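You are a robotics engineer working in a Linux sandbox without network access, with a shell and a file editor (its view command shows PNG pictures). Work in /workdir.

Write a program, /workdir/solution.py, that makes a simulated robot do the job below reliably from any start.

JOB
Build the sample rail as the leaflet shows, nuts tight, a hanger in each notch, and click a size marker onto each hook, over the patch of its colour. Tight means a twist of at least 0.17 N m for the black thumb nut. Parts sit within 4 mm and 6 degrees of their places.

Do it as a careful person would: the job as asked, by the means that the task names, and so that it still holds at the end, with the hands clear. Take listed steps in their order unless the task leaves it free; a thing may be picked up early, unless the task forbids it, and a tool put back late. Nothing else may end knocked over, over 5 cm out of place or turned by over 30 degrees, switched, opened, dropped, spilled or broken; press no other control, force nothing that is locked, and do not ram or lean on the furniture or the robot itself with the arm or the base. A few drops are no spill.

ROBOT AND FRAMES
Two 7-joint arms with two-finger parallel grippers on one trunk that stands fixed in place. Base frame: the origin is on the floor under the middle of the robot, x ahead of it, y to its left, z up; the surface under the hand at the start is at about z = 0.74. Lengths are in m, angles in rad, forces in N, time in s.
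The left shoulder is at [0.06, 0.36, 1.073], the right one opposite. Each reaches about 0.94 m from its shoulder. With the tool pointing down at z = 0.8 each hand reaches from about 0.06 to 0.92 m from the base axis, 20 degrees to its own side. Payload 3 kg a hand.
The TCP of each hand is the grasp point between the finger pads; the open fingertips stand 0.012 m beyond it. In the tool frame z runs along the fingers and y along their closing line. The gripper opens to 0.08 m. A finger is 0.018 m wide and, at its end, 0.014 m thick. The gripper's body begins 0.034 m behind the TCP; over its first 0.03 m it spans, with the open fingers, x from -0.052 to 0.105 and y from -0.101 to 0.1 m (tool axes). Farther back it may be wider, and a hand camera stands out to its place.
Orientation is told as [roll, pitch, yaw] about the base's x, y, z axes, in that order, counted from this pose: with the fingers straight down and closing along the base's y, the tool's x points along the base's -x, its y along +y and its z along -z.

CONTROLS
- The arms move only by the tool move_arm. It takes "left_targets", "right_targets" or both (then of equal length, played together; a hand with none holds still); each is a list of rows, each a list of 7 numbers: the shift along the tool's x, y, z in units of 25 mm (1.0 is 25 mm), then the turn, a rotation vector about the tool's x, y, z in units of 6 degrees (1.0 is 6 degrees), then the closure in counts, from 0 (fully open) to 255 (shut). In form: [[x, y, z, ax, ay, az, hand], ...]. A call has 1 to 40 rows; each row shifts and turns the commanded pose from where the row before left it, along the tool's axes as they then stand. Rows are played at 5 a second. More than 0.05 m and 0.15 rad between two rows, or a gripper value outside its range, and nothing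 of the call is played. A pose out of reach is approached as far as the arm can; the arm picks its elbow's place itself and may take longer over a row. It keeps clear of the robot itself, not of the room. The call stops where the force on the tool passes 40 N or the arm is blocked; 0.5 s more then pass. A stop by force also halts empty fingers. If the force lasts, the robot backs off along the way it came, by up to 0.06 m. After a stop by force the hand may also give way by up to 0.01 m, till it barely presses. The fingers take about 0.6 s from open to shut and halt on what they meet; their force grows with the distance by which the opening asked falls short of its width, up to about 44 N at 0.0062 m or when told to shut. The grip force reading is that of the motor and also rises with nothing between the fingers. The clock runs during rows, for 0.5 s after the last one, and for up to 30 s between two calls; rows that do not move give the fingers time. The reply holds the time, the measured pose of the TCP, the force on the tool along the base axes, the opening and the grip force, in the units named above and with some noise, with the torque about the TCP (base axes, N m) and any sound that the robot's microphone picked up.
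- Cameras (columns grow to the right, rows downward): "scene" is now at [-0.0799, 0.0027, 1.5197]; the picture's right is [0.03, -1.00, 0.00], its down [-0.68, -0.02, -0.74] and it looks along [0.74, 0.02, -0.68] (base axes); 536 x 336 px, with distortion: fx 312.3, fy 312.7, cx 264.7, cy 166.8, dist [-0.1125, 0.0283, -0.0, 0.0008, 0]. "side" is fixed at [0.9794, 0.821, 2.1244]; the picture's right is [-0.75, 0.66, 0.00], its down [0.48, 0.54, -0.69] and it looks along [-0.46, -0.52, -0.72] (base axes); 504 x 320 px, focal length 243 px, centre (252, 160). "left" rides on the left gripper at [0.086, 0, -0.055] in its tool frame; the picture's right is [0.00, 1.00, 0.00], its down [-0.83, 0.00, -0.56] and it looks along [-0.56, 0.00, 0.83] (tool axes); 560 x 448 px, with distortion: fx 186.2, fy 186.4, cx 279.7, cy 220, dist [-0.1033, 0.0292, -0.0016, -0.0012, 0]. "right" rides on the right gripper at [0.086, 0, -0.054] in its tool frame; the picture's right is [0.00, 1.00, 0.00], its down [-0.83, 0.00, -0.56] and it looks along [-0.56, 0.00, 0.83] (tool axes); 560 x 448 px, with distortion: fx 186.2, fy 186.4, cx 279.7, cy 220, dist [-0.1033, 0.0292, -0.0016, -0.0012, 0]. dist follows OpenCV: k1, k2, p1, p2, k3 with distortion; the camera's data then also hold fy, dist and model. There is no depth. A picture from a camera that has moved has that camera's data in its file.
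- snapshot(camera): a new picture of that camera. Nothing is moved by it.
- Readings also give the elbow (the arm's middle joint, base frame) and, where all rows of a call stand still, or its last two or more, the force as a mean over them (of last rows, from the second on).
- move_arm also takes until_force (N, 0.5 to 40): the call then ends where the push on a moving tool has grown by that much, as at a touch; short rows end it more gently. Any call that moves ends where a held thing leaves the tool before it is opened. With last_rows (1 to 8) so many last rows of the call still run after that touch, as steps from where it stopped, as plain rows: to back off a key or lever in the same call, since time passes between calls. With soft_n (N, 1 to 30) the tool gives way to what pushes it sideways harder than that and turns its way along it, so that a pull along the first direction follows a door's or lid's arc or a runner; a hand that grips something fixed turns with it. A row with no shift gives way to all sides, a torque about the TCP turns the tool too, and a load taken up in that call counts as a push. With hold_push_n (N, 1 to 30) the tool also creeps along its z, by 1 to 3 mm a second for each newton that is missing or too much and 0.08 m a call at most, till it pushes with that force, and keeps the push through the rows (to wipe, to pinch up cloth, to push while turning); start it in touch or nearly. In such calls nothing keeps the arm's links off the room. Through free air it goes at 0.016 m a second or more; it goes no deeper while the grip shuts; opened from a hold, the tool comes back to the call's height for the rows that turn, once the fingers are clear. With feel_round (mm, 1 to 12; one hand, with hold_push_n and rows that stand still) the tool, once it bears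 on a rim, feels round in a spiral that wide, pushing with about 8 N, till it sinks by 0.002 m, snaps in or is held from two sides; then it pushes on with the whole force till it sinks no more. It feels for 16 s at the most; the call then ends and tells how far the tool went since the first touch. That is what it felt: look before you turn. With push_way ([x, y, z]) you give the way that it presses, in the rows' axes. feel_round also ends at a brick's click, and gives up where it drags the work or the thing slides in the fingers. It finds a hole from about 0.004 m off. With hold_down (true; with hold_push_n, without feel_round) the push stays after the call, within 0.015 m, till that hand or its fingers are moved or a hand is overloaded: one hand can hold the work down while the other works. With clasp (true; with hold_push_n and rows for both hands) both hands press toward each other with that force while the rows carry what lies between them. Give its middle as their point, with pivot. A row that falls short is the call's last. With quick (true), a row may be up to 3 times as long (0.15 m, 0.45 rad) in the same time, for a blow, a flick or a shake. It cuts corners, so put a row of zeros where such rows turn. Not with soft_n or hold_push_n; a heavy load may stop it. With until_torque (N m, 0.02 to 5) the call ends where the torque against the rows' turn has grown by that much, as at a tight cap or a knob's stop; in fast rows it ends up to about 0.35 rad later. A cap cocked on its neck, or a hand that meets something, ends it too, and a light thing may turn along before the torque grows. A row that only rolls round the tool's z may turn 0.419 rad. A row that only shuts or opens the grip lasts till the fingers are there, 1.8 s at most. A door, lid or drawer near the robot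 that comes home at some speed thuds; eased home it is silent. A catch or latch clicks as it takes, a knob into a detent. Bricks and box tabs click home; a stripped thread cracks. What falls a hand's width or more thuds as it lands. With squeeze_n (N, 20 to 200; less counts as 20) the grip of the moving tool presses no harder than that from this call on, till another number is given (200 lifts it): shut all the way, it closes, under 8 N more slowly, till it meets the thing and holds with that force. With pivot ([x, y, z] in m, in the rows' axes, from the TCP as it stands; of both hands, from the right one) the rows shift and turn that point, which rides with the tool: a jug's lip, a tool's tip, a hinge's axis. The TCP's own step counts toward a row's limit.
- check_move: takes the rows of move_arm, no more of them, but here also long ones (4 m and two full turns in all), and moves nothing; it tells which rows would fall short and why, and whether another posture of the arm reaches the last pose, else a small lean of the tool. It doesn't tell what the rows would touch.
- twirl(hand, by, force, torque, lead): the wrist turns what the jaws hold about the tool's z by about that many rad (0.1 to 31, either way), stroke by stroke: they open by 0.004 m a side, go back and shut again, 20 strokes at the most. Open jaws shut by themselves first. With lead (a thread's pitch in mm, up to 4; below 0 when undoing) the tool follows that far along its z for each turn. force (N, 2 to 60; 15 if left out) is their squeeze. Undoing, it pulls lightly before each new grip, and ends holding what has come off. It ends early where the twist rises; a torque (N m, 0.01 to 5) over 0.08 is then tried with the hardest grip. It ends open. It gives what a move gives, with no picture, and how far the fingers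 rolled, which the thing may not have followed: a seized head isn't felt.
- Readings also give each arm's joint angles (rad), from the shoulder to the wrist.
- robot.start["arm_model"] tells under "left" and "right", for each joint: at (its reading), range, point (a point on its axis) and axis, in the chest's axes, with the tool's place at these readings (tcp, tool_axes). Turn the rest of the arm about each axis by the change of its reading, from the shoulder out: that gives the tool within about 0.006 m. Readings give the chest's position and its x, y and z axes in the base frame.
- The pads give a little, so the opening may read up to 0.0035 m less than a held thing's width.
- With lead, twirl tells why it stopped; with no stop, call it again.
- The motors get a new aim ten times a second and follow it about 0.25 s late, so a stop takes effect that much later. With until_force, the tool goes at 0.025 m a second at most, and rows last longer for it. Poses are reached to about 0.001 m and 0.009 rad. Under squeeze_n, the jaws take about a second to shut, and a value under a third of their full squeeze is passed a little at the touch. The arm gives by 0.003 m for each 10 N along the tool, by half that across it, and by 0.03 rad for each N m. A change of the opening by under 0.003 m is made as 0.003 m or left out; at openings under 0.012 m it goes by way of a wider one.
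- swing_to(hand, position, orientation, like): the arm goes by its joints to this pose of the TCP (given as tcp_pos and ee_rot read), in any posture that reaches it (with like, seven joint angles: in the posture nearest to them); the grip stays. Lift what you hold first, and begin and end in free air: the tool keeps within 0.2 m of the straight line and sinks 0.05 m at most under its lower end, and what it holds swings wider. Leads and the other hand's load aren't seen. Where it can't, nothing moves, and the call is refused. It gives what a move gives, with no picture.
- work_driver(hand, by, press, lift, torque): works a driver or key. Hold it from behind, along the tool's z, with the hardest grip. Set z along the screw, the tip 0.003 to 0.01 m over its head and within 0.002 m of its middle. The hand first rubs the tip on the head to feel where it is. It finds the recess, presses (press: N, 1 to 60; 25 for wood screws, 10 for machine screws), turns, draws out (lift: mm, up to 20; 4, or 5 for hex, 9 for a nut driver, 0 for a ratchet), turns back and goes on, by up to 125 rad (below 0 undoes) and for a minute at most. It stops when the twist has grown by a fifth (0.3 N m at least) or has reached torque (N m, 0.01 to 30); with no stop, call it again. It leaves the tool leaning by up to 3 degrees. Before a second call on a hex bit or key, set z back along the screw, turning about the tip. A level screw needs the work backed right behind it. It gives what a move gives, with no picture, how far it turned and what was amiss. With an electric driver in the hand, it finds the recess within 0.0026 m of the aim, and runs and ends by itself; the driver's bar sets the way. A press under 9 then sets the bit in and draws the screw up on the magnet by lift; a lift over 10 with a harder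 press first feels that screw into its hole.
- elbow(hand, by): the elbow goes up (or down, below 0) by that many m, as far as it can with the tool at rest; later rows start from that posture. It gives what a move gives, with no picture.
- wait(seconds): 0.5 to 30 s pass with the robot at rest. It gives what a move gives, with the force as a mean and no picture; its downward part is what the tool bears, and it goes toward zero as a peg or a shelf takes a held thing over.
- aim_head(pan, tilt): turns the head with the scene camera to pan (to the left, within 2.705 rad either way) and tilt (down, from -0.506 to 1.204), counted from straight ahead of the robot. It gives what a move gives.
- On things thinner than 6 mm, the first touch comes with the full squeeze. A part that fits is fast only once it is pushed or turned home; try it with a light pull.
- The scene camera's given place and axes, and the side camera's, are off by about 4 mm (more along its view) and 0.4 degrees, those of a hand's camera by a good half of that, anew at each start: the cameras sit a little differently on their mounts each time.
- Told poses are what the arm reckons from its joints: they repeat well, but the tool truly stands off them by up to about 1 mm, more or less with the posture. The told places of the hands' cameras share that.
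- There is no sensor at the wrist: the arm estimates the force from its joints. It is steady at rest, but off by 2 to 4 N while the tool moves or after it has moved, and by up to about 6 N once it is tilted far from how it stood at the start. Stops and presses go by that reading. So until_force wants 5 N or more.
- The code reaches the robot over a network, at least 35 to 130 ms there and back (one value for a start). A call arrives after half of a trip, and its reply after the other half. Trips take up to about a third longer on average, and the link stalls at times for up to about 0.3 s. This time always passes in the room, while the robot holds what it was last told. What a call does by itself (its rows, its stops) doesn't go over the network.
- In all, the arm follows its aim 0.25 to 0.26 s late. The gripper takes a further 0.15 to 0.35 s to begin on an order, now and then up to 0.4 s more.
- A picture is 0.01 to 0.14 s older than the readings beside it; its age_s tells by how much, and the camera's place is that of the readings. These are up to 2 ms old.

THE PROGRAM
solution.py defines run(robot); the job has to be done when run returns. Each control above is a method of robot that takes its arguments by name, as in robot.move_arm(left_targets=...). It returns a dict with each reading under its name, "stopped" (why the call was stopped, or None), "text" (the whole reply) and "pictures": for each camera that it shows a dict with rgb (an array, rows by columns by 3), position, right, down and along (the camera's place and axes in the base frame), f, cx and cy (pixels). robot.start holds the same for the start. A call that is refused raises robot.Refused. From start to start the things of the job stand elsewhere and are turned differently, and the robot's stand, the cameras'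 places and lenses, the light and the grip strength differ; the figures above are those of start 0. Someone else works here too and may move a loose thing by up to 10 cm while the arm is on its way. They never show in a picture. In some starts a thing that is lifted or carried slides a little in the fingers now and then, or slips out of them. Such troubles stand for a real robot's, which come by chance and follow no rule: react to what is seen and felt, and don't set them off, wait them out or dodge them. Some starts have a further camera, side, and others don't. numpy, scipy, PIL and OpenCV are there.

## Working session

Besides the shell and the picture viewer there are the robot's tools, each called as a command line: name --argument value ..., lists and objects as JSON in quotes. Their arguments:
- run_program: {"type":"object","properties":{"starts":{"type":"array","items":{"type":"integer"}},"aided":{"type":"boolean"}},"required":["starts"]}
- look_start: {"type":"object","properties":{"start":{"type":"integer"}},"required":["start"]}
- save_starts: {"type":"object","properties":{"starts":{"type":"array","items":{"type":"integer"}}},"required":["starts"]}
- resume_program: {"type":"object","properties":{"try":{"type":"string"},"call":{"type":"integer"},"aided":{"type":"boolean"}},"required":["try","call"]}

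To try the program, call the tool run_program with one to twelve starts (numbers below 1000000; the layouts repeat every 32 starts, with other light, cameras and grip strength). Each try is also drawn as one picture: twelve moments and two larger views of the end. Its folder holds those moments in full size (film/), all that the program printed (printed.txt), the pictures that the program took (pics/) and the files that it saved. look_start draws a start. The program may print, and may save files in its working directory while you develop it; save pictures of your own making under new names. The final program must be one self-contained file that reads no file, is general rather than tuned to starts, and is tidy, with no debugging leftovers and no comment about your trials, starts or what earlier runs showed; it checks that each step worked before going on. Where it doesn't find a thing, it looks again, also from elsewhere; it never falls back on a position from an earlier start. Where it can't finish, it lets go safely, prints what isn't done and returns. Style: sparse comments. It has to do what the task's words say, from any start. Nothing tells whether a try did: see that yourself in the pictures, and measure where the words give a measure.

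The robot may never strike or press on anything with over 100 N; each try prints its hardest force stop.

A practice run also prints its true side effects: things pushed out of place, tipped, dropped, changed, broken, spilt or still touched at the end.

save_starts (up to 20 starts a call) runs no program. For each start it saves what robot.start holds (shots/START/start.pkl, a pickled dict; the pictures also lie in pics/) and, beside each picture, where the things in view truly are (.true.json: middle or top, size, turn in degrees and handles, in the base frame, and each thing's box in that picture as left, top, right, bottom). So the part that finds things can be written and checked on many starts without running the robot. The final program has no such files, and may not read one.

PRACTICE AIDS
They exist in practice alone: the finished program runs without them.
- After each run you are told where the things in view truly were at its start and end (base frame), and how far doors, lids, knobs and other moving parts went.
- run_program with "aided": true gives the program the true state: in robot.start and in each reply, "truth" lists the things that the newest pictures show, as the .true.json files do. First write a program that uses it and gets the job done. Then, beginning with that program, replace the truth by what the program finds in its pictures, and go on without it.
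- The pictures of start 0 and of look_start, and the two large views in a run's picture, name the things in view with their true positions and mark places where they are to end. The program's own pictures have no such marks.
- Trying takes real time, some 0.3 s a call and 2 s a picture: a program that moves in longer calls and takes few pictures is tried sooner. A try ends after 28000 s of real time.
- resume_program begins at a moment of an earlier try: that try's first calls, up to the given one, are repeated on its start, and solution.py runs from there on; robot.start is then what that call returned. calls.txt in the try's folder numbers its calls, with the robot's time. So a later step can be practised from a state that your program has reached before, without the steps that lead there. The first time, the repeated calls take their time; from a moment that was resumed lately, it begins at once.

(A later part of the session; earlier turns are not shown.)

```bash
cd /workdir; cat src/50_handling.py
```

```text
# ---------------------------------------------------------------- handling

PARK = (0.45, 0.5, 1.08)
SURVEYS = (((0.68, 0.38, 1.03), (0.66, 0.12, 1.02), (0.66, -0.08, 1.0), (0.69, -0.36, 1.0)),
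           ((0.62, 0.28, 1.06), (0.56, 0.05, 1.0), (0.56, -0.2, 0.99), (0.76, -0.28, 0.99), (0.66, -0.48, 0.99)))
PECKS = np.array([(0, 0), (2, 0), (-2, 0), (0, 2), (0, -2), (3.5, 0), (-3.5, 0), (2, 2), (-2, -2), (2, -2), (-2, 2)]) * MM
HOVER = 45 * MM
TOUCH = 10


def on_fingertips(tool):
    """The tool pose shifted so that the shut fingers touch down at the origin."""
    tips = apply(tool, box((-9, 9), (-12, 12), (11.5,)) * MM)
    return frame(-tips[tips[:, 2] < tips[:, 2].min() + 0.1 * MM].mean(0)) @ tool


FINGERTIPS = [on_fingertips(tool_pose(0 * Z, way * DEG, lean * DEG) @ turn(Z, spin * DEG)) for lean in (0, 14, 27, 39, 50, 60)
              for way in range(0, 360, 30 if lean else 360) for spin in range(0, 360, 30)]


class Grip:
    """A way to take a thing: the pads shut along `axis` on `point`, with the fingertips `depth` past it.

    The hand comes from above, or from the thing's own direction `up`, and is tilted about the axis.
    With a `skew` the pads are not square to the thing, and turn it as they shut.
    """

    def __init__(self, thing, point, axis, width, depth, tilt, cost=0.0, up=None, skew=0):
        self.thing, self.point, self.axis, self.width, self.depth = thing, point, axis, width, depth
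        self.tilt, self.cost, self.up, self.skew = tilt * DEG, cost + abs(skew) / 4, up, skew * DEG
        self.opening = max(width / np.cos(self.skew) + 20 * MM * abs(np.tan(self.skew)) + 9 * MM, 20 * MM)

    @property
    def pose(self):
        across = self.thing.pose[:3, :3] @ self.axis
        if self.up is None:
            axes = rot(Z * (heading(across) - 90 * DEG + self.skew)) @ rot(X * np.clip(across[2], -10 * DEG, 10 * DEG))
        else:
            axes = self.thing.pose[:3, :3] @ np.c_[np.cross(self.axis, self.up), self.axis, self.up]
        rise = 12 * MM * np.cos(self.tilt) + 10 * MM * abs(np.sin(self.tilt)) - self.depth
        return frame(apply(self.thing.pose, self.point) + axes[:, 2] * rise, axes @ rot(Y * self.tilt) @ TOOL_DOWN)

    @property
    def fits(self):
        """Whether the open gripper keeps off the thing itself."""
        pieces, thing = gripper(shift(z=1) @ self.pose, self.opening), [(self.thing.shape, shift(z=1) @ self.thing.pose)]
        return clearance(pieces[:2], thing) > -0.5 * MM and clearance(pieces[2:], thing) > 3 * MM

    def hold(self, tool):
        """The thing's pose in the tool's frame once the pads have shut on it."""
        hold = inv(tool) @ self.thing.pose
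        point = apply(hold, self.point)
        return shift(y=-point[1]) @ turned_about(point, aligning(hold[:3, :3] @ self.axis, Y), hold)


class Worker:
    """Moves, looks, takes and sets down. `failed` lists the tool poses that led to trouble in this step."""

    def __init__(self, robot):
        self.body, self.scene = Body(robot), Scene()
        self.failed, self.bound_for = [], np.eye(4)

    def obstacles(self, arm, *skip):
        pieces, other = self.scene.others(arm.held, *skip), arm.other
        if other.held:
            pieces += gripper(other.aim, other.grip.width) + [(FOREARM, *other.chain.solve([other.aim])[2])]
        return pieces

    def awkwardness(self, arm, poses):
        """A cost for each tool pose, endless where the joints or the forearm have no room."""
        if not poses:
            return np.zeros(0)
        costs, obstacles = [], self.obstacles(arm)
        for pose, room, angles, forearm in zip(poses, *arm.chain.solve(poses)):
            free = clearance([(FOREARM, forearm)], obstacles, 40 * MM) if room > 0.04 else 0
            twist = wrap(arm.lean_and_spin(pose)[1] - heading(pose[:3, 3] - arm.chain.shoulder))
            failures = sum(distance(pose, f) < 0.08 and np.linalg.norm(rotvec(inv(pose) @ f)) < 0.4 for f in self.failed)
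            costs.append(3 * max(0.0, 1 - room / 0.35) ** 2 + 0.15 * twist ** 2 + (2 - free / (20 * MM)) ** 2 + 2 * failures
                         if free > 12 * MM else np.inf)
        return np.array(costs)

    def raised(self, arm, pose, height):
        """A pose lifted to a height, and drawn toward the shoulder as far as the reach demands."""
        if pose[2, 3] >= height:
            return pose
        inward = unit((arm.chain.shoulder - pose[:3, 3]) * (1, 1, 0))
        poses = [frame(inward * d + Z * (height - pose[2, 3])) @ pose for d in np.arange(0, 0.15, 0.015)]
        return poses[np.argmax(arm.chain.solve(poses)[0] > 0.04)]

    def lifted(self, arm, pose):
        return self.raised(arm, pose, pose[2, 3] + 25 * MM)

    def route(self, arm, goal):
        """The lowest way up, across and down on which the arm and its load keep clear, if there is one."""
        obstacles = self.obstacles(arm)

        def room(pose, forearm):
            return clearance(arm.pieces(pose) + [(FOREARM, forearm)], obstacles)

        def clear(start, end, needed):
            poses = arm.way(start, end, np.clip(2 * needed, 7 * MM, 15 * MM), 0.1)
            reach, angles, forearms = arm.chain.solve([start, *poses])
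            return reach.min() > min(reaches.min(), 0) - 0.3 and np.abs(np.diff(angles, axis=0)).max() < 1.5 \
                and all(room(*at) > needed for at in zip(poses, forearms[1:]))

        def way_out(pose, needed):
            steps = [pose, pose @ shift(z=-0.06), *(frame(rot(Z * k * 45 * DEG) @ X * d) @ pose for d in (0.06, 0.13) for k in range(8))]
            return next((s for s in steps if clear(s, self.raised(arm, s, 1.1), needed) and clear(pose, s, needed)), pose)

        reaches, _, ends = arm.chain.solve([arm.aim, goal])
        rooms = [room(*at) for at in zip((arm.aim, goal), ends)]
        if rooms[1] < -2 * MM:
            return None
        for margin, detour in ((15 * MM, False), (7 * MM, False), (7 * MM, True)):
            leaving, arriving = np.minimum(rooms, margin) - 2 * MM
            first, last = (way_out(arm.aim, leaving), way_out(goal, arriving)) if detour else (arm.aim, goal)
            for height in np.r_[0, np.arange(min(first[2, 3], last[2, 3]) + 0.03, 1.25, 0.03)]:
                way = [arm.aim, first, self.raised(arm, first, height), self.raised(arm, last, height), last, goal]
                needs = (leaving, leaving, 15 * MM if height else max(min(leaving, arriving), 8 * MM), arriving, arriving)
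                legs = [leg for leg in zip(way, way[1:], needs) if not np.allclose(*leg[:2])]
                if all(clear(*leg) for leg in sorted(legs, key=lambda leg: -leg[2])):
                    return [end for _, end, _ in legs] or [goal]
        return None

    def park(self, arm):
        place = np.multiply(PARK, (1, arm.outward, 1))
        if np.linalg.norm(arm.aim[:3, 3] - place) > 0.02:
            way = self.route(arm, tool_pose(place))
            if not way:
                back = arm.aim @ shift(z=-30 * MM)
                arm.move(back, self.raised(arm, back, 1.1), step=10 * MM)
            arm.move(*way or [tool_pose(place)])
        wound_up = abs(arm.reading('joint angles')[2]) > 0.35
        if arm.pose[2, 3] > 1 and (wound_up or np.linalg.norm(arm.pose[:3, 3] - place) > 0.02):
            self.body.call('swing_to', hand=arm.side, position=list(place), orientation=[0, 0, 0], like=list(arm.chain.zero))
            arm.aim = arm.pose

    def move(self, arm, *goals, **options):
        stopped = arm.move(*goals, **options)
        if stopped and (stopped != 'out of reach' or distance(arm.pose, goals[-1]) > 10 * MM):
            raise Trouble(f'the {arm.side} arm was stopped: {stopped}')

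    def travel(self, arm, goal, rest=2):
        if not arm.other.held:
            self.park(arm.other)
        self.bound_for, way = goal, self.route(arm, goal)
        if not way:
            raise Trouble(f'there is no clear way for the {arm.side} arm')
        self.move(arm, *way, rest=rest)
        sag = arm.chain.forward(arm.chain.solve([goal])[1])[1][0, 3, 2] - arm.reading('elbow')[2]
        if sag > 15 * MM and not arm.held:
            self.body.call('elbow', hand=arm.side, by=float(sag))
            arm.move(arm.pose, rest=1)
        arm.aim = arm.pose

    def survey(self):
        """Finds everything on the table; looks again from elsewhere while a part is missing."""
        views = []
        for places in SURVEYS:
            for place in places:
                arm = self.body.nearer_arm(place)
                self.travel(arm, tool_pose(place))
                views.append(arm.look())
            self.park(arm)
            try:
                self.scene.update(views, View(self.body.snapshot('scene')))
            except Trouble:
                if places is SURVEYS[-1]:
                    raise
                continue
            if not any(map(self.scene.lacks, PARTS)):
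                return

    def look_at(self, arm, point, turned, back=55 * MM):
        """A free view of a point, with the camera swung by about `turned` degrees off the line from the shoulder."""
        def hidden(eye):
            return sum(shape.hides(apply(inv(pose), around), apply(inv(pose), eye), 0).mean()
                       for shape, pose in self.scene.others() if shape.gap(apply(inv(pose), point)) > 8 * MM)

        ahead, around = heading(point - arm.chain.shoulder), point + ring(8, 3, sides=6) * MM
        options = list(itertools.product(range(-80, 81, 20), (0, 15, 30), (0, 35, 70, 120, 170)))
        poses = [frame(point, rot(Z * ahead) @ rot(Y * -lean * DEG)) @ tool_pose(Z * (back + more * MM), (turned + swing) * DEG)
                 for swing, lean, more in options]
        costs = self.awkwardness(arm, poses) + np.abs(options) @ (0.04, 0.02, 0.02) + [4 * hidden((pose @ arm.lens)[:3, 3]) for pose in poses]
        free = (poses[k] for k in np.argsort(costs) if costs[k] < np.inf and clearance(arm.pieces(poses[k]), self.obstacles(arm)) > 15 * MM)
        for pose in itertools.islice(free, 6):
            if self.route(arm, pose):
                self.travel(arm, pose)
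                return arm.look()
        raise Trouble('a place is out of sight')

    def inspect(self, arm, thing, point=None, back=55 * MM):
        """Measures a thing from two sides, and the loose things next to it. Returns the views."""
        point = thing.centre if point is None else point
        if arm.gap < 0.05:
            arm.open()
        views = [self.look_at(arm, point, turned, back) for turned in (35, -35)]
        score = self.scene.refit(thing, views)
        if score > 0.3 and thing.certainty < 0.3:
            turned = wrap(heading(thing.pose[:3, 2]) - heading(point - arm.chain.shoulder), np.pi) / DEG
            views.append(self.look_at(arm, thing.centre, turned, 40 * MM))
            score = self.scene.refit(thing, views)
        if score < 0.33:
            raise Missing(thing)
        for other in self.scene.things:
            if other.shape in (NUT, MARKER) and not other.built and 0 < np.linalg.norm(other.centre - thing.centre) < 0.06:
                self.scene.refit(other, views)
        return views

    @staticmethod
    def tightness(tools, opening, obstacles):
        """A cost for how near the gripper comes to things at these poses, endless where it touches."""
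        room = min(clearance(gripper(tool, opening), obstacles, 8 * MM) for tool in tools)
        return ((8 * MM - room) / (4 * MM)) ** 2 if room > -0.5 * MM else np.inf

    def options(self, arm, grips, goals, also=()):
        """Grips with one of the thing's `goals` for each, as (cost, grip, goal) from the cheapest on.

        The thing has to pass the poses `also` as well. By then the other hand will be out of the way.
        """
        def strain(tools):
            return self.awkwardness(arm, [t @ shift(z=-back) for t in tools for back in (0, HOVER)]).reshape(-1, 2).max(1)

        def crowding(grip, tools):
            backed = [tool @ shift(z=-back) for tool in tools for back in (0, 0.012, 0.026, HOVER)]
            obstacles = self.obstacles(arm, grip.thing)
            return max(self.tightness(backed, grip.opening, obstacles), self.tightness(tools, grip.width, obstacles))

        def add(cost, *entry):
            if cost < np.inf:
                heapq.heappush(queue, (cost, next(serial), *entry))

        queue, serial = [], itertools.count()
        for grip, cost in zip(grips, strain([grip.pose for grip in grips])):
            add(cost + grip.cost, 'take', grip, None)
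        while queue:
            cost, _, check, grip, goal = heapq.heappop(queue)
            tool_at = inv(grip.hold(grip.pose))
            if not check:
                yield cost, grip, goal
            elif check == 'take' and grip.fits:
                add(cost + crowding(grip, [grip.pose]), 'carry', grip, None)
            with imagined(arm.other, grip=None):
                if check == 'carry':
                    tools, choices = [pose @ tool_at for pose in also], list(goals(grip))
                    cost += crowding(grip, tools) + strain(tools).max() if also else 0
                    for (extra, goal), more in zip(choices, strain([goal @ tool_at for _, goal in choices if cost < np.inf])):
                        add(cost + extra + more, 'leave', grip, goal)
                elif check == 'leave':
                    add(cost + crowding(grip, [goal @ tool_at]), None, grip, goal)

    def choose(self, arm, grips, goals, also=(), suits=lambda grip, goal: True):
        """The cheapest of the options for which there is a way to the thing and on to its goal."""
        failures = collections.Counter()
        for cost, grip, goal in self.options(arm, grips, goals, also):
            if failures[grip] > 2:
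                continue
            hold = grip.hold(grip.pose)
            with imagined(arm, opening=grip.opening):
                way = self.route(arm, grip.pose @ shift(z=-HOVER))
            with imagined(arm, aim=self.lifted(arm, grip.pose), grip=grip, hold=hold), imagined(arm.other, grip=None):
                way = way and self.route(arm, shift(z=30 * MM) @ goal @ inv(hold))
            if way and suits(grip, goal):
                return cost, grip, goal
            failures[grip] += 1
            if sum(failures.values()) > 15:
                break
        return np.inf, None, None

    def grasp(self, arm, grip, views=()):
        """Looks once more from just above, then shuts the fingers on the thing."""
        thing = grip.thing
        arm.open(grip.opening)
        self.travel(arm, grip.pose @ shift(z=-HOVER))
        view = arm.look()
        self.scene.refine(thing, [*views, view], 1 if views else 2)
        if fit(thing.shape, thing.pose, [view], 0.5, 0.2, others=self.obstacles(arm, thing), tries=4)[1] < 0.3:
            raise Missing(thing)
        self.move(arm, grip.pose @ shift(z=-0.7 * HOVER), step=15 * MM)
        if arm.move(grip.pose, step=5 * MM, until_force=TOUCH):
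            if distance(arm.pose, grip.pose) > 3 * MM:
                raise Trouble(f'something is in the way to the {thing.name}')
            arm.move(arm.pose @ shift(z=-1 * MM))
        tool = arm.pose
        arm.open(0, squeeze_n=200)
        if not -3.5 * MM < arm.gap - grip.width < 2.5 * MM:
            arm.open(grip.opening)
            raise Trouble(f'the {thing.name} is not between the pads')
        arm.grip, arm.hold, arm.held_gap = grip, grip.hold(tool), arm.gap

    def take(self, arm, grip, views=()):
        self.grasp(arm, grip, views)
        grip.thing.home = grip.thing.pose
        self.move(arm, self.lifted(arm, arm.aim), step=12 * MM)

    def pick(self, thing, grips, goals, views=(), also=(), aids=()):
        """Takes a thing in a grip that suits one of its goals. Returns the arm and that goal.

        If it lies wrongly for that, the other hand first lifts it in one of the `aids` and holds it out.
        """
        nearer = self.body.nearer_arm(thing.centre)
        for arm in (nearer, nearer.other):
            _, grip, goal = self.choose(arm, grips, goals, also)
            if grip:
                self.take(arm, grip, views)
                return arm, goal
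        helper = self.hold_out(thing, aids, grips, goals, views, also)
        arm = helper.other
        _, grip, goal = self.choose(arm, grips, goals, also)
        if not grip:
            raise Trouble(f'the {arm.side} hand cannot take the {thing.name} over')
        self.grasp(arm, grip)
        self.release(helper, 70 * MM)
        thing.home = self.scene.upright_place(thing)
        self.park(helper)
        return arm, goal

    def hold_out(self, thing, aids, grips, goals, views, also):
        """Lifts a thing in one of the aids and holds it where the other hand can take it. Returns the arm."""
        def offers():
            for y, z, roll, yaw in itertools.product((-0.15, 0, 0.15), (1.02, 1.1), (0, 45, 90), range(0, 360, 90)):
                offer = shift(0.62, y, z) @ turn(X, helper.outward * roll * DEG) @ turn(Z, yaw * DEG)
                with imagined(thing, pose=offer):
                    free = clearance([(thing.shape, offer)], self.scene.others(thing)) > 20 * MM
                    cost = next(self.options(helper.other, grips, goals, also), [np.inf])[0] if free else np.inf
                if cost < np.inf:
                    yield cost + 5 * (z - 1), offer

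        def on_own_side(aid):
            tool_at = inv(aid.hold(aid.pose))
            return [(cost, offer) for cost, offer in offered if (offer @ tool_at)[1, 2] * helper.outward < 0.1]

        def taken_over(aid, offer):
            with imagined(helper, aim=offer @ inv(aid.hold(aid.pose)), grip=aid), imagined(thing, pose=offer):
                return self.choose(helper.other, grips, goals, also)[1]

        aids = [aid for aid in aids if any(clearance(gripper(shift(z=1) @ aid.pose, aid.opening),
                                                     gripper(shift(z=1) @ g.pose, g.opening)) > 15 * MM for g in grips)]
        nearer = self.body.nearer_arm(thing.centre)
        for helper in (nearer, nearer.other):
            if next(self.options(helper, aids, lambda aid: [(0, shift(z=0.1) @ thing.pose)]), None):
                offered = list(offers())
                _, aid, offer = self.choose(helper, aids, on_own_side, suits=taken_over)
                if aid:
                    self.take(helper, aid, views)
                    self.travel(helper, offer @ inv(helper.hold))
                    self.check_hold(helper)
                    thing.pose = helper.pose @ helper.hold
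                    return helper
        self.drag(thing)
        self.bound_for = frame(thing.centre)
        raise Trouble(f'no grip on the {thing.name} will do')

    def check_hold(self, arm):
        """Notices if the held thing has slid in the fingers. Returns the view."""
        thing = arm.held
        if arm.gap < max(arm.grip.width - 6 * MM, 1 * MM):
            raise Trouble(f'the {thing.name} slipped out')
        if thing.shape is HANGER and not arm.grip.point.any() and arm.held_gap - arm.gap > 0.2 * MM:
            # The camera sees a hook edge-on, but the pads close in as its thin top slides down between them.
            arm.hold, arm.held_gap = arm.hold @ shift(z=-2.2 * MM - 2.1 * (arm.held_gap - arm.gap)), arm.gap
        view = arm.look()
        known = view.tool @ arm.hold
        shifts = 1 + 1.7 * np.abs(view.tool[2, :3])
        pose, score = fit(thing.shape, known, [view], shifts * (1, 0.2, 1), (0.2, 2 + 2 * (thing.shape.radius < 0.03), 0.2), view.tool)
        GAIN[:] = score, fit(thing.shape, known, [view], 0.3, 0.1, view.tool, tries=4)[1]  #dev
        if score > max(fit(thing.shape, known, [view], 0.3, 0.1, view.tool, tries=4)[1] + 0.1, 0.3):
            arm.hold = inv(view.tool) @ pose
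        view.blocks.append((thing.shape, view.tool @ arm.hold))
        return view

    def bring(self, arm, pose):
        """Takes the held thing exactly to a pose near by."""
        self.move(arm, pose @ inv(arm.hold), step=15 * MM)
        arm.settle(pose @ inv(arm.hold))

    def insert(self, arm, goal, entry):
        """Lowers the held thing into a seat that it meets `entry` above its goal; where it bears on the rim,
        tries the places around. Returns the goal as found."""
        def left():
            return (arm.pose @ arm.hold)[2, 3] - goal[2, 3]

        across = unit(arm.aim[:3, 1] * (1, 1, 0))
        for peck in PECKS:
            aimed = frame(peck @ [np.cross(across, Z), across]) @ goal
            self.bring(arm, shift(z=entry + 4 * MM) @ aimed)
            stopped = arm.move(shift(z=-left() - 3 * MM) @ arm.aim, step=min(entry / 4, 4 * MM), until_force=8)
            arm.aim = arm.pose
            if 'left the tool' in str(stopped):
                break
            if left() < min(0.62 * entry, 8 * MM):
                return aimed
            self.move(arm, shift(z=entry + 6 * MM - left()) @ arm.aim, step=10 * MM, rest=1)
            self.check_hold(arm)
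        raise Trouble(f'the {arm.held.name} does not go into its seat')

    def release(self, arm, back=HOVER):
        arm.held.pose = arm.pose @ arm.hold
        opening, arm.grip = arm.grip.opening, None
        arm.open(opening)
        arm.move(arm.aim @ shift(z=-back), step=20 * MM)

    def set_down(self, arm, goal):
        self.travel(arm, shift(z=30 * MM) @ goal @ inv(arm.hold))
        self.check_hold(arm)
        self.bring(arm, shift(z=30 * MM) @ goal)
        if arm.move(goal @ inv(arm.hold), step=3 * MM, until_force=7):
            arm.move(shift(z=1 * MM) @ arm.pose)
        self.release(arm)

    def drags(self, thing):
        """Ways to slide a thing toward open space under the shut fingertips, as (cost, arm, tool pose, shift)."""
        def cramp(move):
            place = thing.centre + move
            return (max(self.body.nearer_arm(place).range_to(place) - 0.7, 0) - min(self.scene.elbow_room(place), 0.15)) / (8 * MM)

        def room(move):
            moved = [(thing.shape, frame(move + 4 * MM * Z) @ thing.pose)]
            return min(clearance(moved, others, 0), bounds(moved)[0, 0, 0] - self.scene.front - 25 * MM)

        others = self.scene.others(thing)
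        ways = [list(itertools.takewhile(lambda move: room(move) > room(0 * X) - 1 * MM, np.outer(range(11), step)))
                for step in ring(15, 0, sides=16)[1:] * MM]
        ways = [(way, gains) for way in ways if min(gains := [cramp(move) - cramp(0 * X) for move in way]) < -1]
        tools = [frame(top) @ attitude for top in thing.tops for attitude in FINGERTIPS]
        tools = [tool for tool in tools if clearance(gripper(tool, 0), others, 4 * MM) > 3 * MM]
        for arm in self.body.arms:
            costs = self.awkwardness(arm, tools)
            for k in np.argsort(costs)[:min(np.isfinite(costs).sum(), 60)]:
                for way, gains in ways:
                    poses = [frame(move) @ tools[k] for move in way]
                    strain = self.awkwardness(arm, poses) + [self.tightness([pose], 6 * MM, others) for pose in poses]
                    totals = np.maximum.accumulate(strain) / 2 + np.where(np.less(gains, -1), gains, np.inf)
                    if totals.min() < np.inf:
                        yield totals.min(), arm, tools[k], way[totals.argmin()]

    def drag(self, thing):
        """Draws a thing that no grip reaches toward open space, if there is a way."""
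        for _, arm, tool, move in sorted(self.drags(thing), key=lambda drag: drag[0])[:30]:
            above = shift(z=10 * MM) @ tool
            with imagined(arm, opening=0), imagined(arm.other, grip=None):
                reached = self.route(arm, above) and self.route(arm, frame(move) @ above)
            if reached:
                arm.open(0)
                self.travel(arm, above)
                arm.settle(frame(-unit(move) * MM) @ above)
                if arm.move(shift(z=-18 * MM) @ arm.aim, step=2 * MM, until_force=6):
                    arm.move(frame(move) @ arm.aim, step=6 * MM, until_force=25)
                return arm.move(shift(z=12 * MM) @ arm.aim, step=6 * MM)
        return None

    def put_back(self, arm):
        """Returns the held thing to where it lay; if that fails, lowers it onto what is below."""
        thing, goals = arm.held, []
        home, thing.home = thing.home, None
        if home is not None:
            goals = [turned_about(apply(home, thing.shape.middle), rot(Z * yaw), home) for yaw in (0, np.pi)]
        for goal in goals:
            tool = goal @ inv(arm.hold)
            if self.awkwardness(arm, [tool])[0] + self.tightness([tool], arm.grip.opening, self.obstacles(arm)) < np.inf:
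                return self.set_down(arm, goal)
        arm.move(shift(z=TABLE - arm.aim[2, 3]) @ arm.aim, step=5 * MM, until_force=7)
        return self.release(arm)

    def recover(self):
        """Leaves both hands empty and clear."""
        for arm in self.body.arms:
            arm.aim = arm.pose
            if arm.held and arm.held.name != 'foot' and arm.gap < 1 * MM:
                self.scene.things.remove(arm.held)
            if arm.held and (arm.held.name == 'foot' or arm.gap < 1 * MM):
                self.release(arm, 20 * MM)
        for arm in sorted(self.body.arms, key=lambda arm: bool(arm.held)):
            if arm.held:
                self.put_back(arm)
            self.park(arm)
            arm.open()
GAIN = [0, 0]  #dev
```

```bash
cd /workdir; cat src/70_job.py
```

```text
# ---------------------------------------------------------------- the job

SOCKETS = {1: -SOCKET_X, 2: SOCKET_X}
POST_SEAT, NUT_ENTRY, MARKER_SEAT, MARKER_ENTRY = 9 * MM, 6 * MM, 16 * MM, 7 * MM
RAIL_HEIGHT = TABLE + POST_SEAT + POST_LENGTH
THREADED, TWIST = 24 * MM, 0.25
MARKER_FACES = [(Y, 16), (X, 28), (Z, 20)]
NUT_FACES = [(axis, 24) for axis in ring(1, 0, sides=24)[:12]] + [(Z, 12)]
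TRIES = 12


def spun(pose, count, cost=0.0):
    return [(cost, pose @ turn(Z, k * 2 * np.pi / count)) for k in range(count)]


def tilts(low, high, ease, best=0):
    return [(tilt, abs(abs(tilt) - best) / ease) for tilt in range(low, high + 1, 10)]


def turns_left(pose):
    """How many quarter turns it takes to stand a small part upright."""
    return 1 if np.abs(pose[2, :3]).argmax() < 2 else 0 if pose[2, 2] > 0 else 2


def bar_grips(thing, points, faces, depth, leans, up=None, skews=(0,)):
    """Grips across a bar; `points` pairs places (mm) with their costs, `faces` axes with the widths along them."""
    return [Grip(thing, np.multiply(point, MM), sign * axis, width * MM, depth * MM, tilt, cost + extra, up, skew)
            for axis, width in faces if up is not None or abs(thing.pose[2, :3] @ axis) < 0.6
            for sign in (-1, 1) for point, cost in points for tilt, extra in leans for skew in skews]


def wide_grips(part, depths=(6.5, 2.5), ease=45):
    """Grips on a marker or a nut with any lean that the table allows."""
    faces = MARKER_FACES if part.shape is MARKER else [face for face in NUT_FACES if abs(part.pose[2, :3] @ face[0]) < 0.25]
    return [grip for depth in depths for grip in bar_grips(part, [((0, 0, 2), 3 - depth / 2.2)], faces, depth,
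                                                           [(tilt, (tilt / ease) ** 2) for tilt in range(-30, 51, 10)])]


def marker_grips(marker):
    """Grips that leave a marker's slot free and can press it home."""
    grips = bar_grips(marker, [((0, 0, 0), 0)], MARKER_FACES[:2], 6.5, tilts(-40, 40, 20))
    return [grip for grip in grips if grip.hold(grip.pose)[2, 2] < -np.cos(22 * DEG)]


def hook_grips(hanger):
    return (bar_grips(hanger, [((0, 0, 0), 0)], [(Y, 7)], 2, tilts(-20, 20, 15), Z)
            + bar_grips(hanger, [((0, 0, -2), 3)], [(X, 28)], 8, tilts(-60, 60, 25), Z))


def frame_grips(hanger):
    """Grips on the bar, the shoulders and the neck of a fallen hanger."""
    members = [([(x, 0, -112.5) for x in (0, -40, 40, -70, 70)], Z, 7), ([(-7.5, 0, -38)], unit((0.93, 0, 0.37)), 10.5),
               *(([(side * 55, 0, -68.5), (side * 85, 0, -79)], unit((side * 0.34, 0, 0.94)), 10) for side in (-1, 1))]
    return [grip for points, across, width in members
            for grip in bar_grips(hanger, [(p, abs(p[0]) / 100) for p in points], [(across, width), (Y, 7)], 2.5,
                                  tilts(-30, 50, 20), skews=(0, -18, 18, -35, 35))]


class Job(Worker):
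    """The steps of the leaflet. `done` holds the part of each finished step."""

    def __init__(self, robot):
        super().__init__(robot)
        self.done = {}

    def to_do(self):
        notches = range(6)
        if ('rail',) in self.done:
            notches = sorted(notches, key=lambda k: self.notch(k)[1, 3])
        steps = [('foot',), *(('post', n) for n in SOCKETS), ('rail',), *((kind, n) for n in SOCKETS for kind in ('nut', 'tight nut')),
                 *(('hanger', k) for k in notches), *(('marker', k) for k in notches), ('review',)]
        return [step for step in steps if step not in self.done]

    def perform(self, step):
        work = {'foot': self.place_foot, 'post': self.set_post, 'rail': self.lay_rail, 'nut': self.set_nut,
                'tight nut': self.tighten, 'hanger': self.hang, 'marker': self.mark, 'review': self.review}[step[0]]
        self.done[step] = work(*step[1:])
        self.scene.expected = None

    def build(self):
        """Works through the steps. After any trouble it clears the hands and surveys the table anew."""
        troubles, lost_track = collections.Counter(), True
        while self.to_do():
            step = self.to_do()[0]
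            if step[0] == 'marker':
                step = min((s for s in self.to_do() if s[0] == 'marker'), key=lambda s: troubles[s] // 2)
            try:
                if lost_track:
                    self.recover()
                    self.survey()
                self.perform(step)
                self.failed, lost_track = [], False
            except Trouble as trouble:
                print(*step, '-', trouble)
                if not any(arm.held and arm.gap < 1 * MM for arm in self.body.arms):
                    self.failed.append(self.bound_for)
                troubles[step], lost_track = troubles[step] + 1, True
                if troubles[step] == TRIES:
                    return
                if isinstance(trouble, Missing) and trouble.thing.built:
                    self.done = {s: part for s, part in self.done.items() if part is not trouble.thing}
                for thing in self.scene.things:
                    thing.built &= thing in self.done.values()

    def fetch(self, name, seat):
        """The handiest loose part of that name, with the nearer arm."""
        def cost(thing):
            failures = sum(np.linalg.norm(f[:2, 3] - thing.centre[:2]) < 0.03 for f in self.failed)
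            return np.linalg.norm(thing.centre - seat[:3, 3]) + 0.3 * (thing.stands + failures)

        if not self.scene.loose(name):
            raise Trouble(f'no {name} is to be seen')
        thing = min(self.scene.loose(name), key=cost)
        return thing, self.body.nearer_arm(thing.centre)

    def accept(self, arm, thing, seat, within=4 * MM):
        """Counts a part as built if it is seen in its seat, at a glance or from two sides."""
        thing.built, place, needed = True, apply(seat, thing.shape.middle), 0.52 if thing.shape is RAIL else 0.33
        for sides in ((), (35, -35)):
            thing.pose = seat
            views = [self.look_at(arm, seat[:3, 3] if thing.shape is HANGER else place, turned) for turned in sides] or [arm.look()]
            if self.scene.refine(thing, views, 2) > needed and (np.abs(thing.centre - place) < within).all():
                return thing
        raise Missing(thing)

    def found_seated(self, name, shape, seat):
        """A part that was lost may sit in its seat already."""
        self.scene.expected = Thing(name, shape, seat)
        near = [t for t in self.scene.loose(name) if np.linalg.norm(t.centre - self.scene.expected.centre) < 10 * MM]
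        if near or self.scene.lacks(name):
            thing = Thing(name, shape, seat)
            self.scene.things = [t for t in self.scene.things if t not in near] + [thing]
            try:
                return self.accept(self.body.nearer_arm(thing.centre), thing, seat)
            except Missing:
                self.scene.things = self.scene.things[:-1] + near
        return None

    def deliver(self, arm, goal, seat, entry):
        thing = arm.held
        self.travel(arm, shift(z=entry + 20 * MM) @ goal @ inv(arm.hold))
        self.check_hold(arm)
        self.insert(arm, goal, entry)
        self.release(arm, 60 * MM)
        return self.accept(arm, thing, seat)

    def place_foot(self):
        foot = self.scene.the('foot')
        floorplan = Floorplan(self.scene, self.body.arms)
        for _ in range(40):
            moves, _ = floorplan.plan(foot.pose)
            if not moves:
                return foot
            self.walk(foot, *moves[0])
        raise Trouble('the foot does not come into place')

    def walk(self, foot, end, drive, angle):
        """Lifts one end of the foot a little by its socket and moves it."""
        socket, others = np.array([end * SOCKET_X, 0, SOCKET_TOP]), self.scene.others(foot)
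        grips = [grip for axis, cost in ((X, not drive), (Y, 2 * bool(drive)))
                 for grip in bar_grips(foot, [(socket / MM, cost)], [(axis, 27)], 23, [(t, abs(t) / 30) for t in (0, -15, 15, -28, 28)])]
        for share in (1, 0.6, 0.3):
            way, options = foot_way(foot.pose, end, share * drive, share * angle), []
            for arm, grip in itertools.product(self.body.arms, grips):
                tools = [pose @ inv(foot.pose) @ grip.pose for pose in (*way[::4], way[-1])]
                if np.abs(np.diff([arm.lean_and_spin(tool)[1] for tool in tools])).max() < 1:
                    cost = grip.cost + self.awkwardness(arm, tools).max()
                    if cost < np.inf:
                        options.append((cost + self.tightness(tools, 0.045, others), arm, grip))
            cost, arm, grip = min(options, key=lambda option: option[0], default=(np.inf, None, None))
            if cost < np.inf:
                break
        else:
            raise Trouble('no grip on the foot will do')
        grip.opening = 0.045
        self.grasp(arm, grip)
        way, hand = foot_way(foot.pose, end, share * drive, share * angle), inv(foot.pose) @ arm.aim
        half, lifted = (shift(-end * HEEL) @ turn(Y, -end * tilt * DEG) @ shift(end * HEEL) @ hand for tilt in (1.4, 2.8))
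        stopped = arm.play([way[0] @ half, way[0] @ lifted, *(pose @ lifted for pose in way)])
        arm.move(arm.aim @ inv(lifted) @ hand, step=4 * MM)
        arm.hold = inv(arm.pose) @ flat(*(arm.pose @ arm.hold)[:2, 3], TABLE, heading((arm.pose @ arm.hold)[:3, 0]))
        self.release(arm)
        view = self.look_at(arm, apply(foot.pose, socket / 3), 0, 0.12)
        foot.pose, score = best_fit(FOOT, [foot.pose, *way[:-1]], [view], (5, 5, 0), (0, 0, 1.5), others)
        if stopped or score < 0.3:
            raise Trouble('the foot did not follow')

    def set_post(self, number):
        foot = self.scene.the('foot')
        if seated := self.found_seated('post', POST, foot.pose @ shift(SOCKETS[number], 0, POST_SEAT)):
            return seated
        socket = apply(foot.pose, (SOCKETS[number], 0, SOCKET_TOP))
        self.inspect(self.body.nearer_arm(socket), foot, socket)
        seat = foot.pose @ shift(SOCKETS[number], 0, POST_SEAT)
        post, arm = self.fetch('post', seat)
        views = self.inspect(arm, post, apply(post.pose, Z * 0.11), 0.08)
        grips = bar_grips(post, [(Z * 146, 0), (Z * 120, 1), (Z * 95, 2)], [(X, 18), (Y, 18)], 8, tilts(-30, 30, 15, 10))
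        return self.deliver(*self.pick(post, grips, lambda grip: spun(seat, 4), views), seat, SOCKET_TOP - POST_SEAT)

    def stud(self, number):
        """The tip of a post's stud, measured anew."""
        post, tip = self.done['post', number], Z * (POST_LENGTH + STUD_LENGTH)
        self.inspect(self.body.nearer_arm(post.centre), post, apply(post.pose, tip), 45 * MM)
        return apply(post.pose, tip)

    def lay_rail(self):
        first, second = map(self.stud, SOCKETS)
        seat = flat(*(first + second)[:2] / 2, RAIL_HEIGHT, heading(second - first))
        if seated := self.found_seated('rail', RAIL, seat):
            return seated
        rail, arm = self.fetch('rail', seat)
        views = self.inspect(arm, rail, back=0.1)
        leans = tilts(-30, 30, 20)
        grips = bar_grips(rail, [((x, 0, 7), abs(x) / 30) for x in (0, -20, 20, -40, 40)], [(Y, 8.4)], 4, leans, Z)
        sideways = bar_grips(rail, [((x, 0, 9), abs(x) / 60) for x in (0, -40, 40, -80, 80)], [(Z, 18), (Y, 8.4)], 4, leans)
        arm, goal = self.pick(rail, grips + sideways * int(abs(rail.pose[2, 1]) > 0.7), lambda grip: spun(seat, 2), views, aids=sideways)
        return self.deliver(arm, goal, seat, STUD_LENGTH)

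    def set_nut(self, number):
        """A nut goes on hub first; one that cannot be turned over holds the other way up as well."""
        def goals(grip):
            return spun(seat, 12) + spun(seat @ turn(X, np.pi), 12) * (len(self.failed) > 1)

        seat = flat(*self.stud(number)[:2], RAIL_HEIGHT + STUD_LENGTH + NUT_HEIGHT / 2 - NUT_ENTRY, 0)
        if seated := self.found_seated('nut', NUT, shift(z=-NUT_ENTRY / 2) @ seat):
            return seated
        nut, grips, views = self.prepare('nut', seat, lambda nut: wide_grips(nut, (6.5, 3.5, 1), 25), goals)
        arm, goal = self.pick(nut, grips, goals, views)
        return self.deliver(arm, goal, goal, NUT_ENTRY)

    def straddle(self, arm, place, yaw, opening):
        """Lowers the open fingers around a small part."""
        tool = tool_pose(place + Z * 9 * MM, yaw)
        arm.open(opening)
        self.travel(arm, shift(z=30 * MM) @ tool)
        self.move(arm, tool, step=5 * MM, until_force=TOUCH)
        arm.settle(tool)

    def tighten(self, number):
        nut, seat = self.done['nut', number], RAIL_HEIGHT + EYE_HEIGHT + NUT_HEIGHT / 2
        arm = self.body.nearer_arm(nut.centre)
        self.inspect(arm, nut, back=45 * MM)
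        place = np.r_[nut.centre[:2], np.clip(nut.centre[2], seat, seat + NUT_ENTRY)]
        self.straddle(arm, place, heading(place - arm.chain.shoulder), 38 * MM)
        for _ in range(6):
            stopped = self.body.call('twirl', hand=arm.side, by=31, force=15, torque=TWIST, lead=1.0)['stopped']
            arm.aim = arm.pose
            if stopped:
                break
        self.move(arm, shift(z=HOVER) @ arm.aim, step=20 * MM)
        if 'rose to the torque' not in str(stopped):
            raise Trouble(f'the nut is not tight: {stopped}')
        return self.accept(arm, nut, frame((*arm.aim[:2, 3], seat), nut.toppled[:3, :3]), (5 * MM, 5 * MM, 2.5 * MM))

    def notch(self, number):
        """A hanger's pose in a notch, as nearly over its patch as the play allows. Its hook opens away from the patch."""
        rail = self.done['rail',].pose
        patch = apply(inv(rail) @ self.scene.the('foot').pose, PATCHES[number])
        along = np.clip(patch[0], NOTCHES[number] - 1 * MM, NOTCHES[number] + 1 * MM)
        return flat(*apply(rail, X * along)[:2], RAIL_HEIGHT + NOTCH_FLOOR, heading(rail[:3, 1]))

    def hang(self, number):
        """Threads a hanger under the rail at a free notch that the arm reaches, and slides it along to its own."""
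        rail = self.done['rail',]
        rail_views = self.inspect(self.body.nearer_arm(rail.centre), rail, back=0.08)
        seat = self.notch(number)
        if seated := self.found_seated('hanger', HANGER, seat):
            return seated
        hanger, arm = self.fetch('hanger', seat)
        views = () if hanger.stands else self.inspect(arm, hanger, back=0.1)
        before, others = seat @ shift(-35 * MM, 0, THREADED), self.scene.others(hanger)

        def threading(entry):
            return [entry, entry @ turn(Y, -30 * DEG) @ shift(50 * MM), before]

        def entries(grip):
            tool_at = inv(grip.hold(grip.pose))
            for k in range(6):
                if not any(('hanger', j) in self.done for j in range(min(k, number), max(k, number) + 1)):
                    entry = self.notch(k) @ shift(-85 * MM, 0, THREADED) @ turn(Y, 30 * DEG)
                    yield 0.1 * abs(k - number) + self.tightness([threading(entry)[1] @ tool_at], grip.width, others), entry

        arm, entry = self.pick(hanger, hook_grips(hanger), entries, views, [shift(z=8 * MM) @ seat, before], frame_grips(hanger))
        self.travel(arm, entry @ inv(arm.hold), 0)
        way_in = threading(entry)
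        try:
            self.move(arm, *(pose @ inv(arm.hold) for pose in way_in), step=25 * MM, rest=2)
            self.scene.refine(rail, [*rail_views, self.check_hold(arm)])
            self.hook_on(arm, self.notch(number))
        except Trouble:
            if arm.gap > 1 * MM:
                arm.move(*(pose @ inv(arm.hold) for pose in (seat @ shift(-6 * MM, 0, THREADED), *way_in[::-1])), step=15 * MM)
            raise
        self.release(arm)
        return self.accept(arm, hanger, seat, 6 * MM)

    def hook_on(self, arm, seat):
        self.bring(arm, seat @ shift(-25 * MM, 0, THREADED))
        for x, z, allowance in ((-6 * MM, THREADED, 3 * MM), (0, 15 * MM, 4 * MM), (0, 8 * MM, 10 * MM)):
            tool = seat @ shift(x, 0, z) @ inv(arm.hold)
            if arm.move(tool, step=4 * MM, until_force=8):
                if distance(arm.pose, tool) > allowance or arm.gap < 1 * MM:
                    raise Trouble('the hanger does not go into its notch')
                arm.move(shift(z=1 * MM) @ arm.pose)

    def free_spots(self, arm, part):
        """Places on the table or the board where a leaning hand can set a small part down and take it again."""
        room, others, spots = Shape([drum(30, 2, 30)], step=6), self.scene.others(part), []
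        low, high = self.scene.the('board').centre[1] - 0.1, self.scene.the('rack').centre[1]
        for place in Grid((self.scene.front + 0.06, low), (0.85, high), 0.025).at(TABLE).reshape(-1, 3):
            levels = self.scene.support(place + box((-22, 22), (-22, 22), (0,)) * MM)
            place[2] += levels.max()
            if 0.45 < arm.range_to(place) < 0.76 and not np.ptp(levels) and clearance([(room, frame(place))], others) > 1 * MM:
                spots.append(place)
        tools = [tool_pose(place + Z * 15 * MM, heading(place - arm.chain.shoulder), pitch * DEG) for place in spots for pitch in (-30, 0, 40)]
        costs = self.awkwardness(arm, tools) + [self.tightness([tool], 0.04, others) for tool in tools] if tools else []
        costs = np.minimum(costs, 4).reshape(-1, 3) @ (2, 2, 1) + [
            2 * np.linalg.norm(place - part.centre) - 25 * min(self.scene.elbow_room(place), 0.18) for place in spots]
        return [spots[k] for k in np.argsort(costs)[:15:3]]

    @staticmethod
    def turnings(grip, spots, most_left):
        """Poses to let a part go in, so that at most so many quarter turns are left to stand it up, with their costs."""
        hold, attitudes = grip.hold(grip.pose), []
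        for tilt in range(-30, 51, 5):
            tool = tool_pose((0, 0, 0), 0, tilt * DEG)
            topple = np.arccos(np.abs((tool @ hold @ turn(Z, heading(grip.axis)))[2, :3]).max().clip(0, 1)) / DEG
            on_edge = grip.thing.shape is NUT and turns_left(tool @ hold)
            if topple < (13 if on_edge else 26) and turns_left(tool @ hold) <= most_left:
                lowest = bounds([(grip.thing.shape, tool @ hold), *gripper(tool, grip.opening)[:2]])[:, 0, 2]
                fall = (lowest[0] - lowest.min()) / (3 * MM)
                attitudes.append(((topple / 15) ** 2 + (tilt / 50) ** 2 + fall ** 2, shift(z=1 * MM - lowest.min()) @ tool @ hold))
        yaw = heading(grip.pose[:3, 1]) - 90 * DEG
        return [(cost + 0.1 * rank + 0.3 * spin ** 2, flat(*spot, yaw + spin) @ attitude)
                for cost, attitude in sorted(attitudes, key=lambda a: a[0])[:2]
                for rank, spot in enumerate(spots) for spin in np.arange(-180, 180, 30) * DEG]

    def turn_up(self, arm, part, views):
        """Gives a small part a quarter turn toward upright, or else moves it to where the next step can be done."""
        def upward(grip):
            return self.turnings(grip, spots, left - 1)

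        def nearer(grip):
            return places + [(cost + 40, goal) for cost, goal in self.turnings(grip, spots, 2)]

        spots, left = self.free_spots(arm, part), turns_left(part.pose)
        if left and any(self.choose(hand, wide_grips(part), upward)[1] for hand in self.body.arms):
            return self.set_down(*self.pick(part, wide_grips(part), upward, views))
        places = []
        for spot, yaw in itertools.product(spots, range(0, 360, 45)):
            place = flat(*spot[:2], 0, yaw * DEG) @ resting(part.shape, frame(axes=part.toppled[:3, :3]), spot[2] - TABLE)
            with imagined(part, pose=place):
                cost = self.choose(arm, wide_grips(part), upward)[0] if left else 0
            if cost < np.inf:
                places.append((cost, place))
            if yaw == 315 and len(places) > 3:
                break
        return self.set_down(*self.pick(part, wide_grips(part), nearer, views))

    def prepare(self, name, seat, grips_on, goals):
        """Turns or moves a small part till it can be taken to its seat. Returns it with its grips and its views."""
        for _ in range(6):
            part, arm = self.fetch(name, seat)
            views = self.inspect(arm, part)
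            if any(self.choose(hand, grips_on(part), goals)[1] for hand in self.body.arms):
                return part, grips_on(part), views
            self.turn_up(arm, part, views)
        raise Trouble(f'the {name} does not come to stand upright')

    def mark(self, number):
        hanger, colour = self.done['hanger', number], self.scene.patches[number]

        def seat():
            return flat(*apply(hanger.pose, Z * MARKER_SEAT), heading(hanger.pose[:3, 0]))

        def goals(grip):
            return spun(seat(), 2, grip.width / 0.012)

        if seated := self.found_seated(colour, MARKER, seat()):
            self.tap(self.body.nearer_arm(seated.centre), seated)
            return seated
        marker, grips, views = self.prepare(colour, seat(), marker_grips, goals)
        hook_views = self.inspect(self.body.nearer_arm(marker.centre), hanger, hanger.pose[:3, 3], 45 * MM)
        arm, goal = self.pick(marker, grips, goals, views)
        self.travel(arm, shift(z=35 * MM) @ goal @ inv(arm.hold))
        flip = inv(seat()) @ goal
        self.scene.refine(hanger, [*hook_views, self.check_hold(arm)])
        self.body.heard = ''
        goal = self.insert(arm, seat() @ flip, MARKER_ENTRY)
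        self.press(arm, goal @ inv(arm.hold), 19)
        self.release(arm, 30 * MM)
        arm.open()
        self.accept(arm, marker, seat())
        if 'snap' not in self.body.heard:
            self.tap(arm, marker)
        if 'snap' not in self.body.heard:
            raise Missing(marker)
        return marker

    def tap(self, arm, marker):
        """Presses a marker home with the shut fingertips."""
        top = marker.centre + Z * (MARKER.half[2] + 12 * MM)
        tools = [tool_pose(top, heading(marker.pose[:3, 0]) + yaw * DEG, pitch * DEG) for yaw in range(0, 360, 90) for pitch in (0, -10, 10)]
        tool = tools[np.argmin(self.awkwardness(arm, tools) + [0, 1, 1] * 4)]
        arm.open(0)
        self.travel(arm, shift(z=20 * MM) @ tool)
        self.body.heard = ''
        self.press(arm, tool, 31)
        self.move(arm, self.lifted(arm, arm.aim), step=20 * MM)
        arm.open()

    def press(self, arm, tool, force):
        """Presses down at about this tool pose till a snap is heard or the force is reached, then eases off."""
        if 'snap' not in self.body.heard:
            arm.move(shift(z=-1 * MM) @ tool, step=2.5 * MM, until_force=8)
        for _ in range(14):
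            missing = force - arm.reading('ft_force')[2]
            if 'snap' in self.body.heard or missing < 1:
                break
            if arm.move(shift(z=-np.clip(missing / 2.5, 1, 2.5) * MM) @ arm.aim, rest=1):
                break
        arm.move(arm.pose, step=5 * MM)

    def nudge(self, arm, place, yaw, opening, gap):
        """Centres and squares a part between the fingers, which do not squeeze it."""
        yaw = min(yaw, yaw + np.pi, key=lambda yaw: self.awkwardness(arm, [tool_pose(place, yaw)])[0])
        self.straddle(arm, place, yaw, opening)
        arm.open(gap)
        arm.open(opening)
        self.move(arm, self.lifted(arm, arm.aim), step=20 * MM)

    def straighten(self, number):
        """Centres a nut over its socket. Returns whether it was off."""
        foot, nut = self.scene.the('foot'), self.done['nut', number]
        arm = self.body.nearer_arm(nut.centre)
        self.scene.refine(foot, self.inspect(arm, nut, back=45 * MM))
        along, across, height = apply(inv(foot.pose), nut.centre)
        if abs(across) < 1.3 * MM:
            return False
        self.nudge(arm, apply(foot.pose, (along, -np.sign(across) * MM, height)), heading(foot.pose[:3, 0]), 38 * MM, 26 * MM)
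        return True

    def square_up(self, arm, number):
        """Looks whether a hanger and its marker sit as they should, and squares them in the notch if need be."""
        seat = self.notch(number)
        for allowance in (1, 1.4, 1.8, 2):
            self.look_at(arm, seat[:3, 3], 0)
            off = inv(seat) @ self.accept(arm, self.done['hanger', number], seat, 7 * MM).pose
            self.accept(arm, self.done['marker', number], seat @ shift(z=MARKER_SEAT), 7 * MM)
            if abs(off[1, 3]) < allowance * 1.7 * MM and abs(heading(off[:3, 0])) < allowance * 2.5 * DEG:
                return
            self.nudge(arm, apply(seat, Z * MARKER_SEAT), heading(seat[:3, 0]), 27 * MM, 16 * MM)
        raise Trouble('a hanger does not sit square')

    def review(self):
        """Sets the posts upright and checks all hangers and markers."""
        for _ in range(3):
            if not sum(map(self.straighten, SOCKETS)):
                break
        rail = self.done['rail',]
        first, second = (self.done['nut', number].centre for number in SOCKETS)
        rail.pose = flat(*(first + second)[:2] / 2, RAIL_HEIGHT, heading(second - first))
        arm = self.body.nearer_arm(rail.centre)
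        self.inspect(arm, rail, back=0.08)
        for number in range(6):
            self.square_up(arm, number)


def run(robot):
    job = Job(robot)
    job.build()
    for _ in range(3):
        try:
            job.recover()
            break
        except Trouble as trouble:
            print('Clearing the hands -', trouble)
    if job.to_do():
        print('Not done:', ', '.join(' '.join(map(str, step)) for step in job.to_do()))
```

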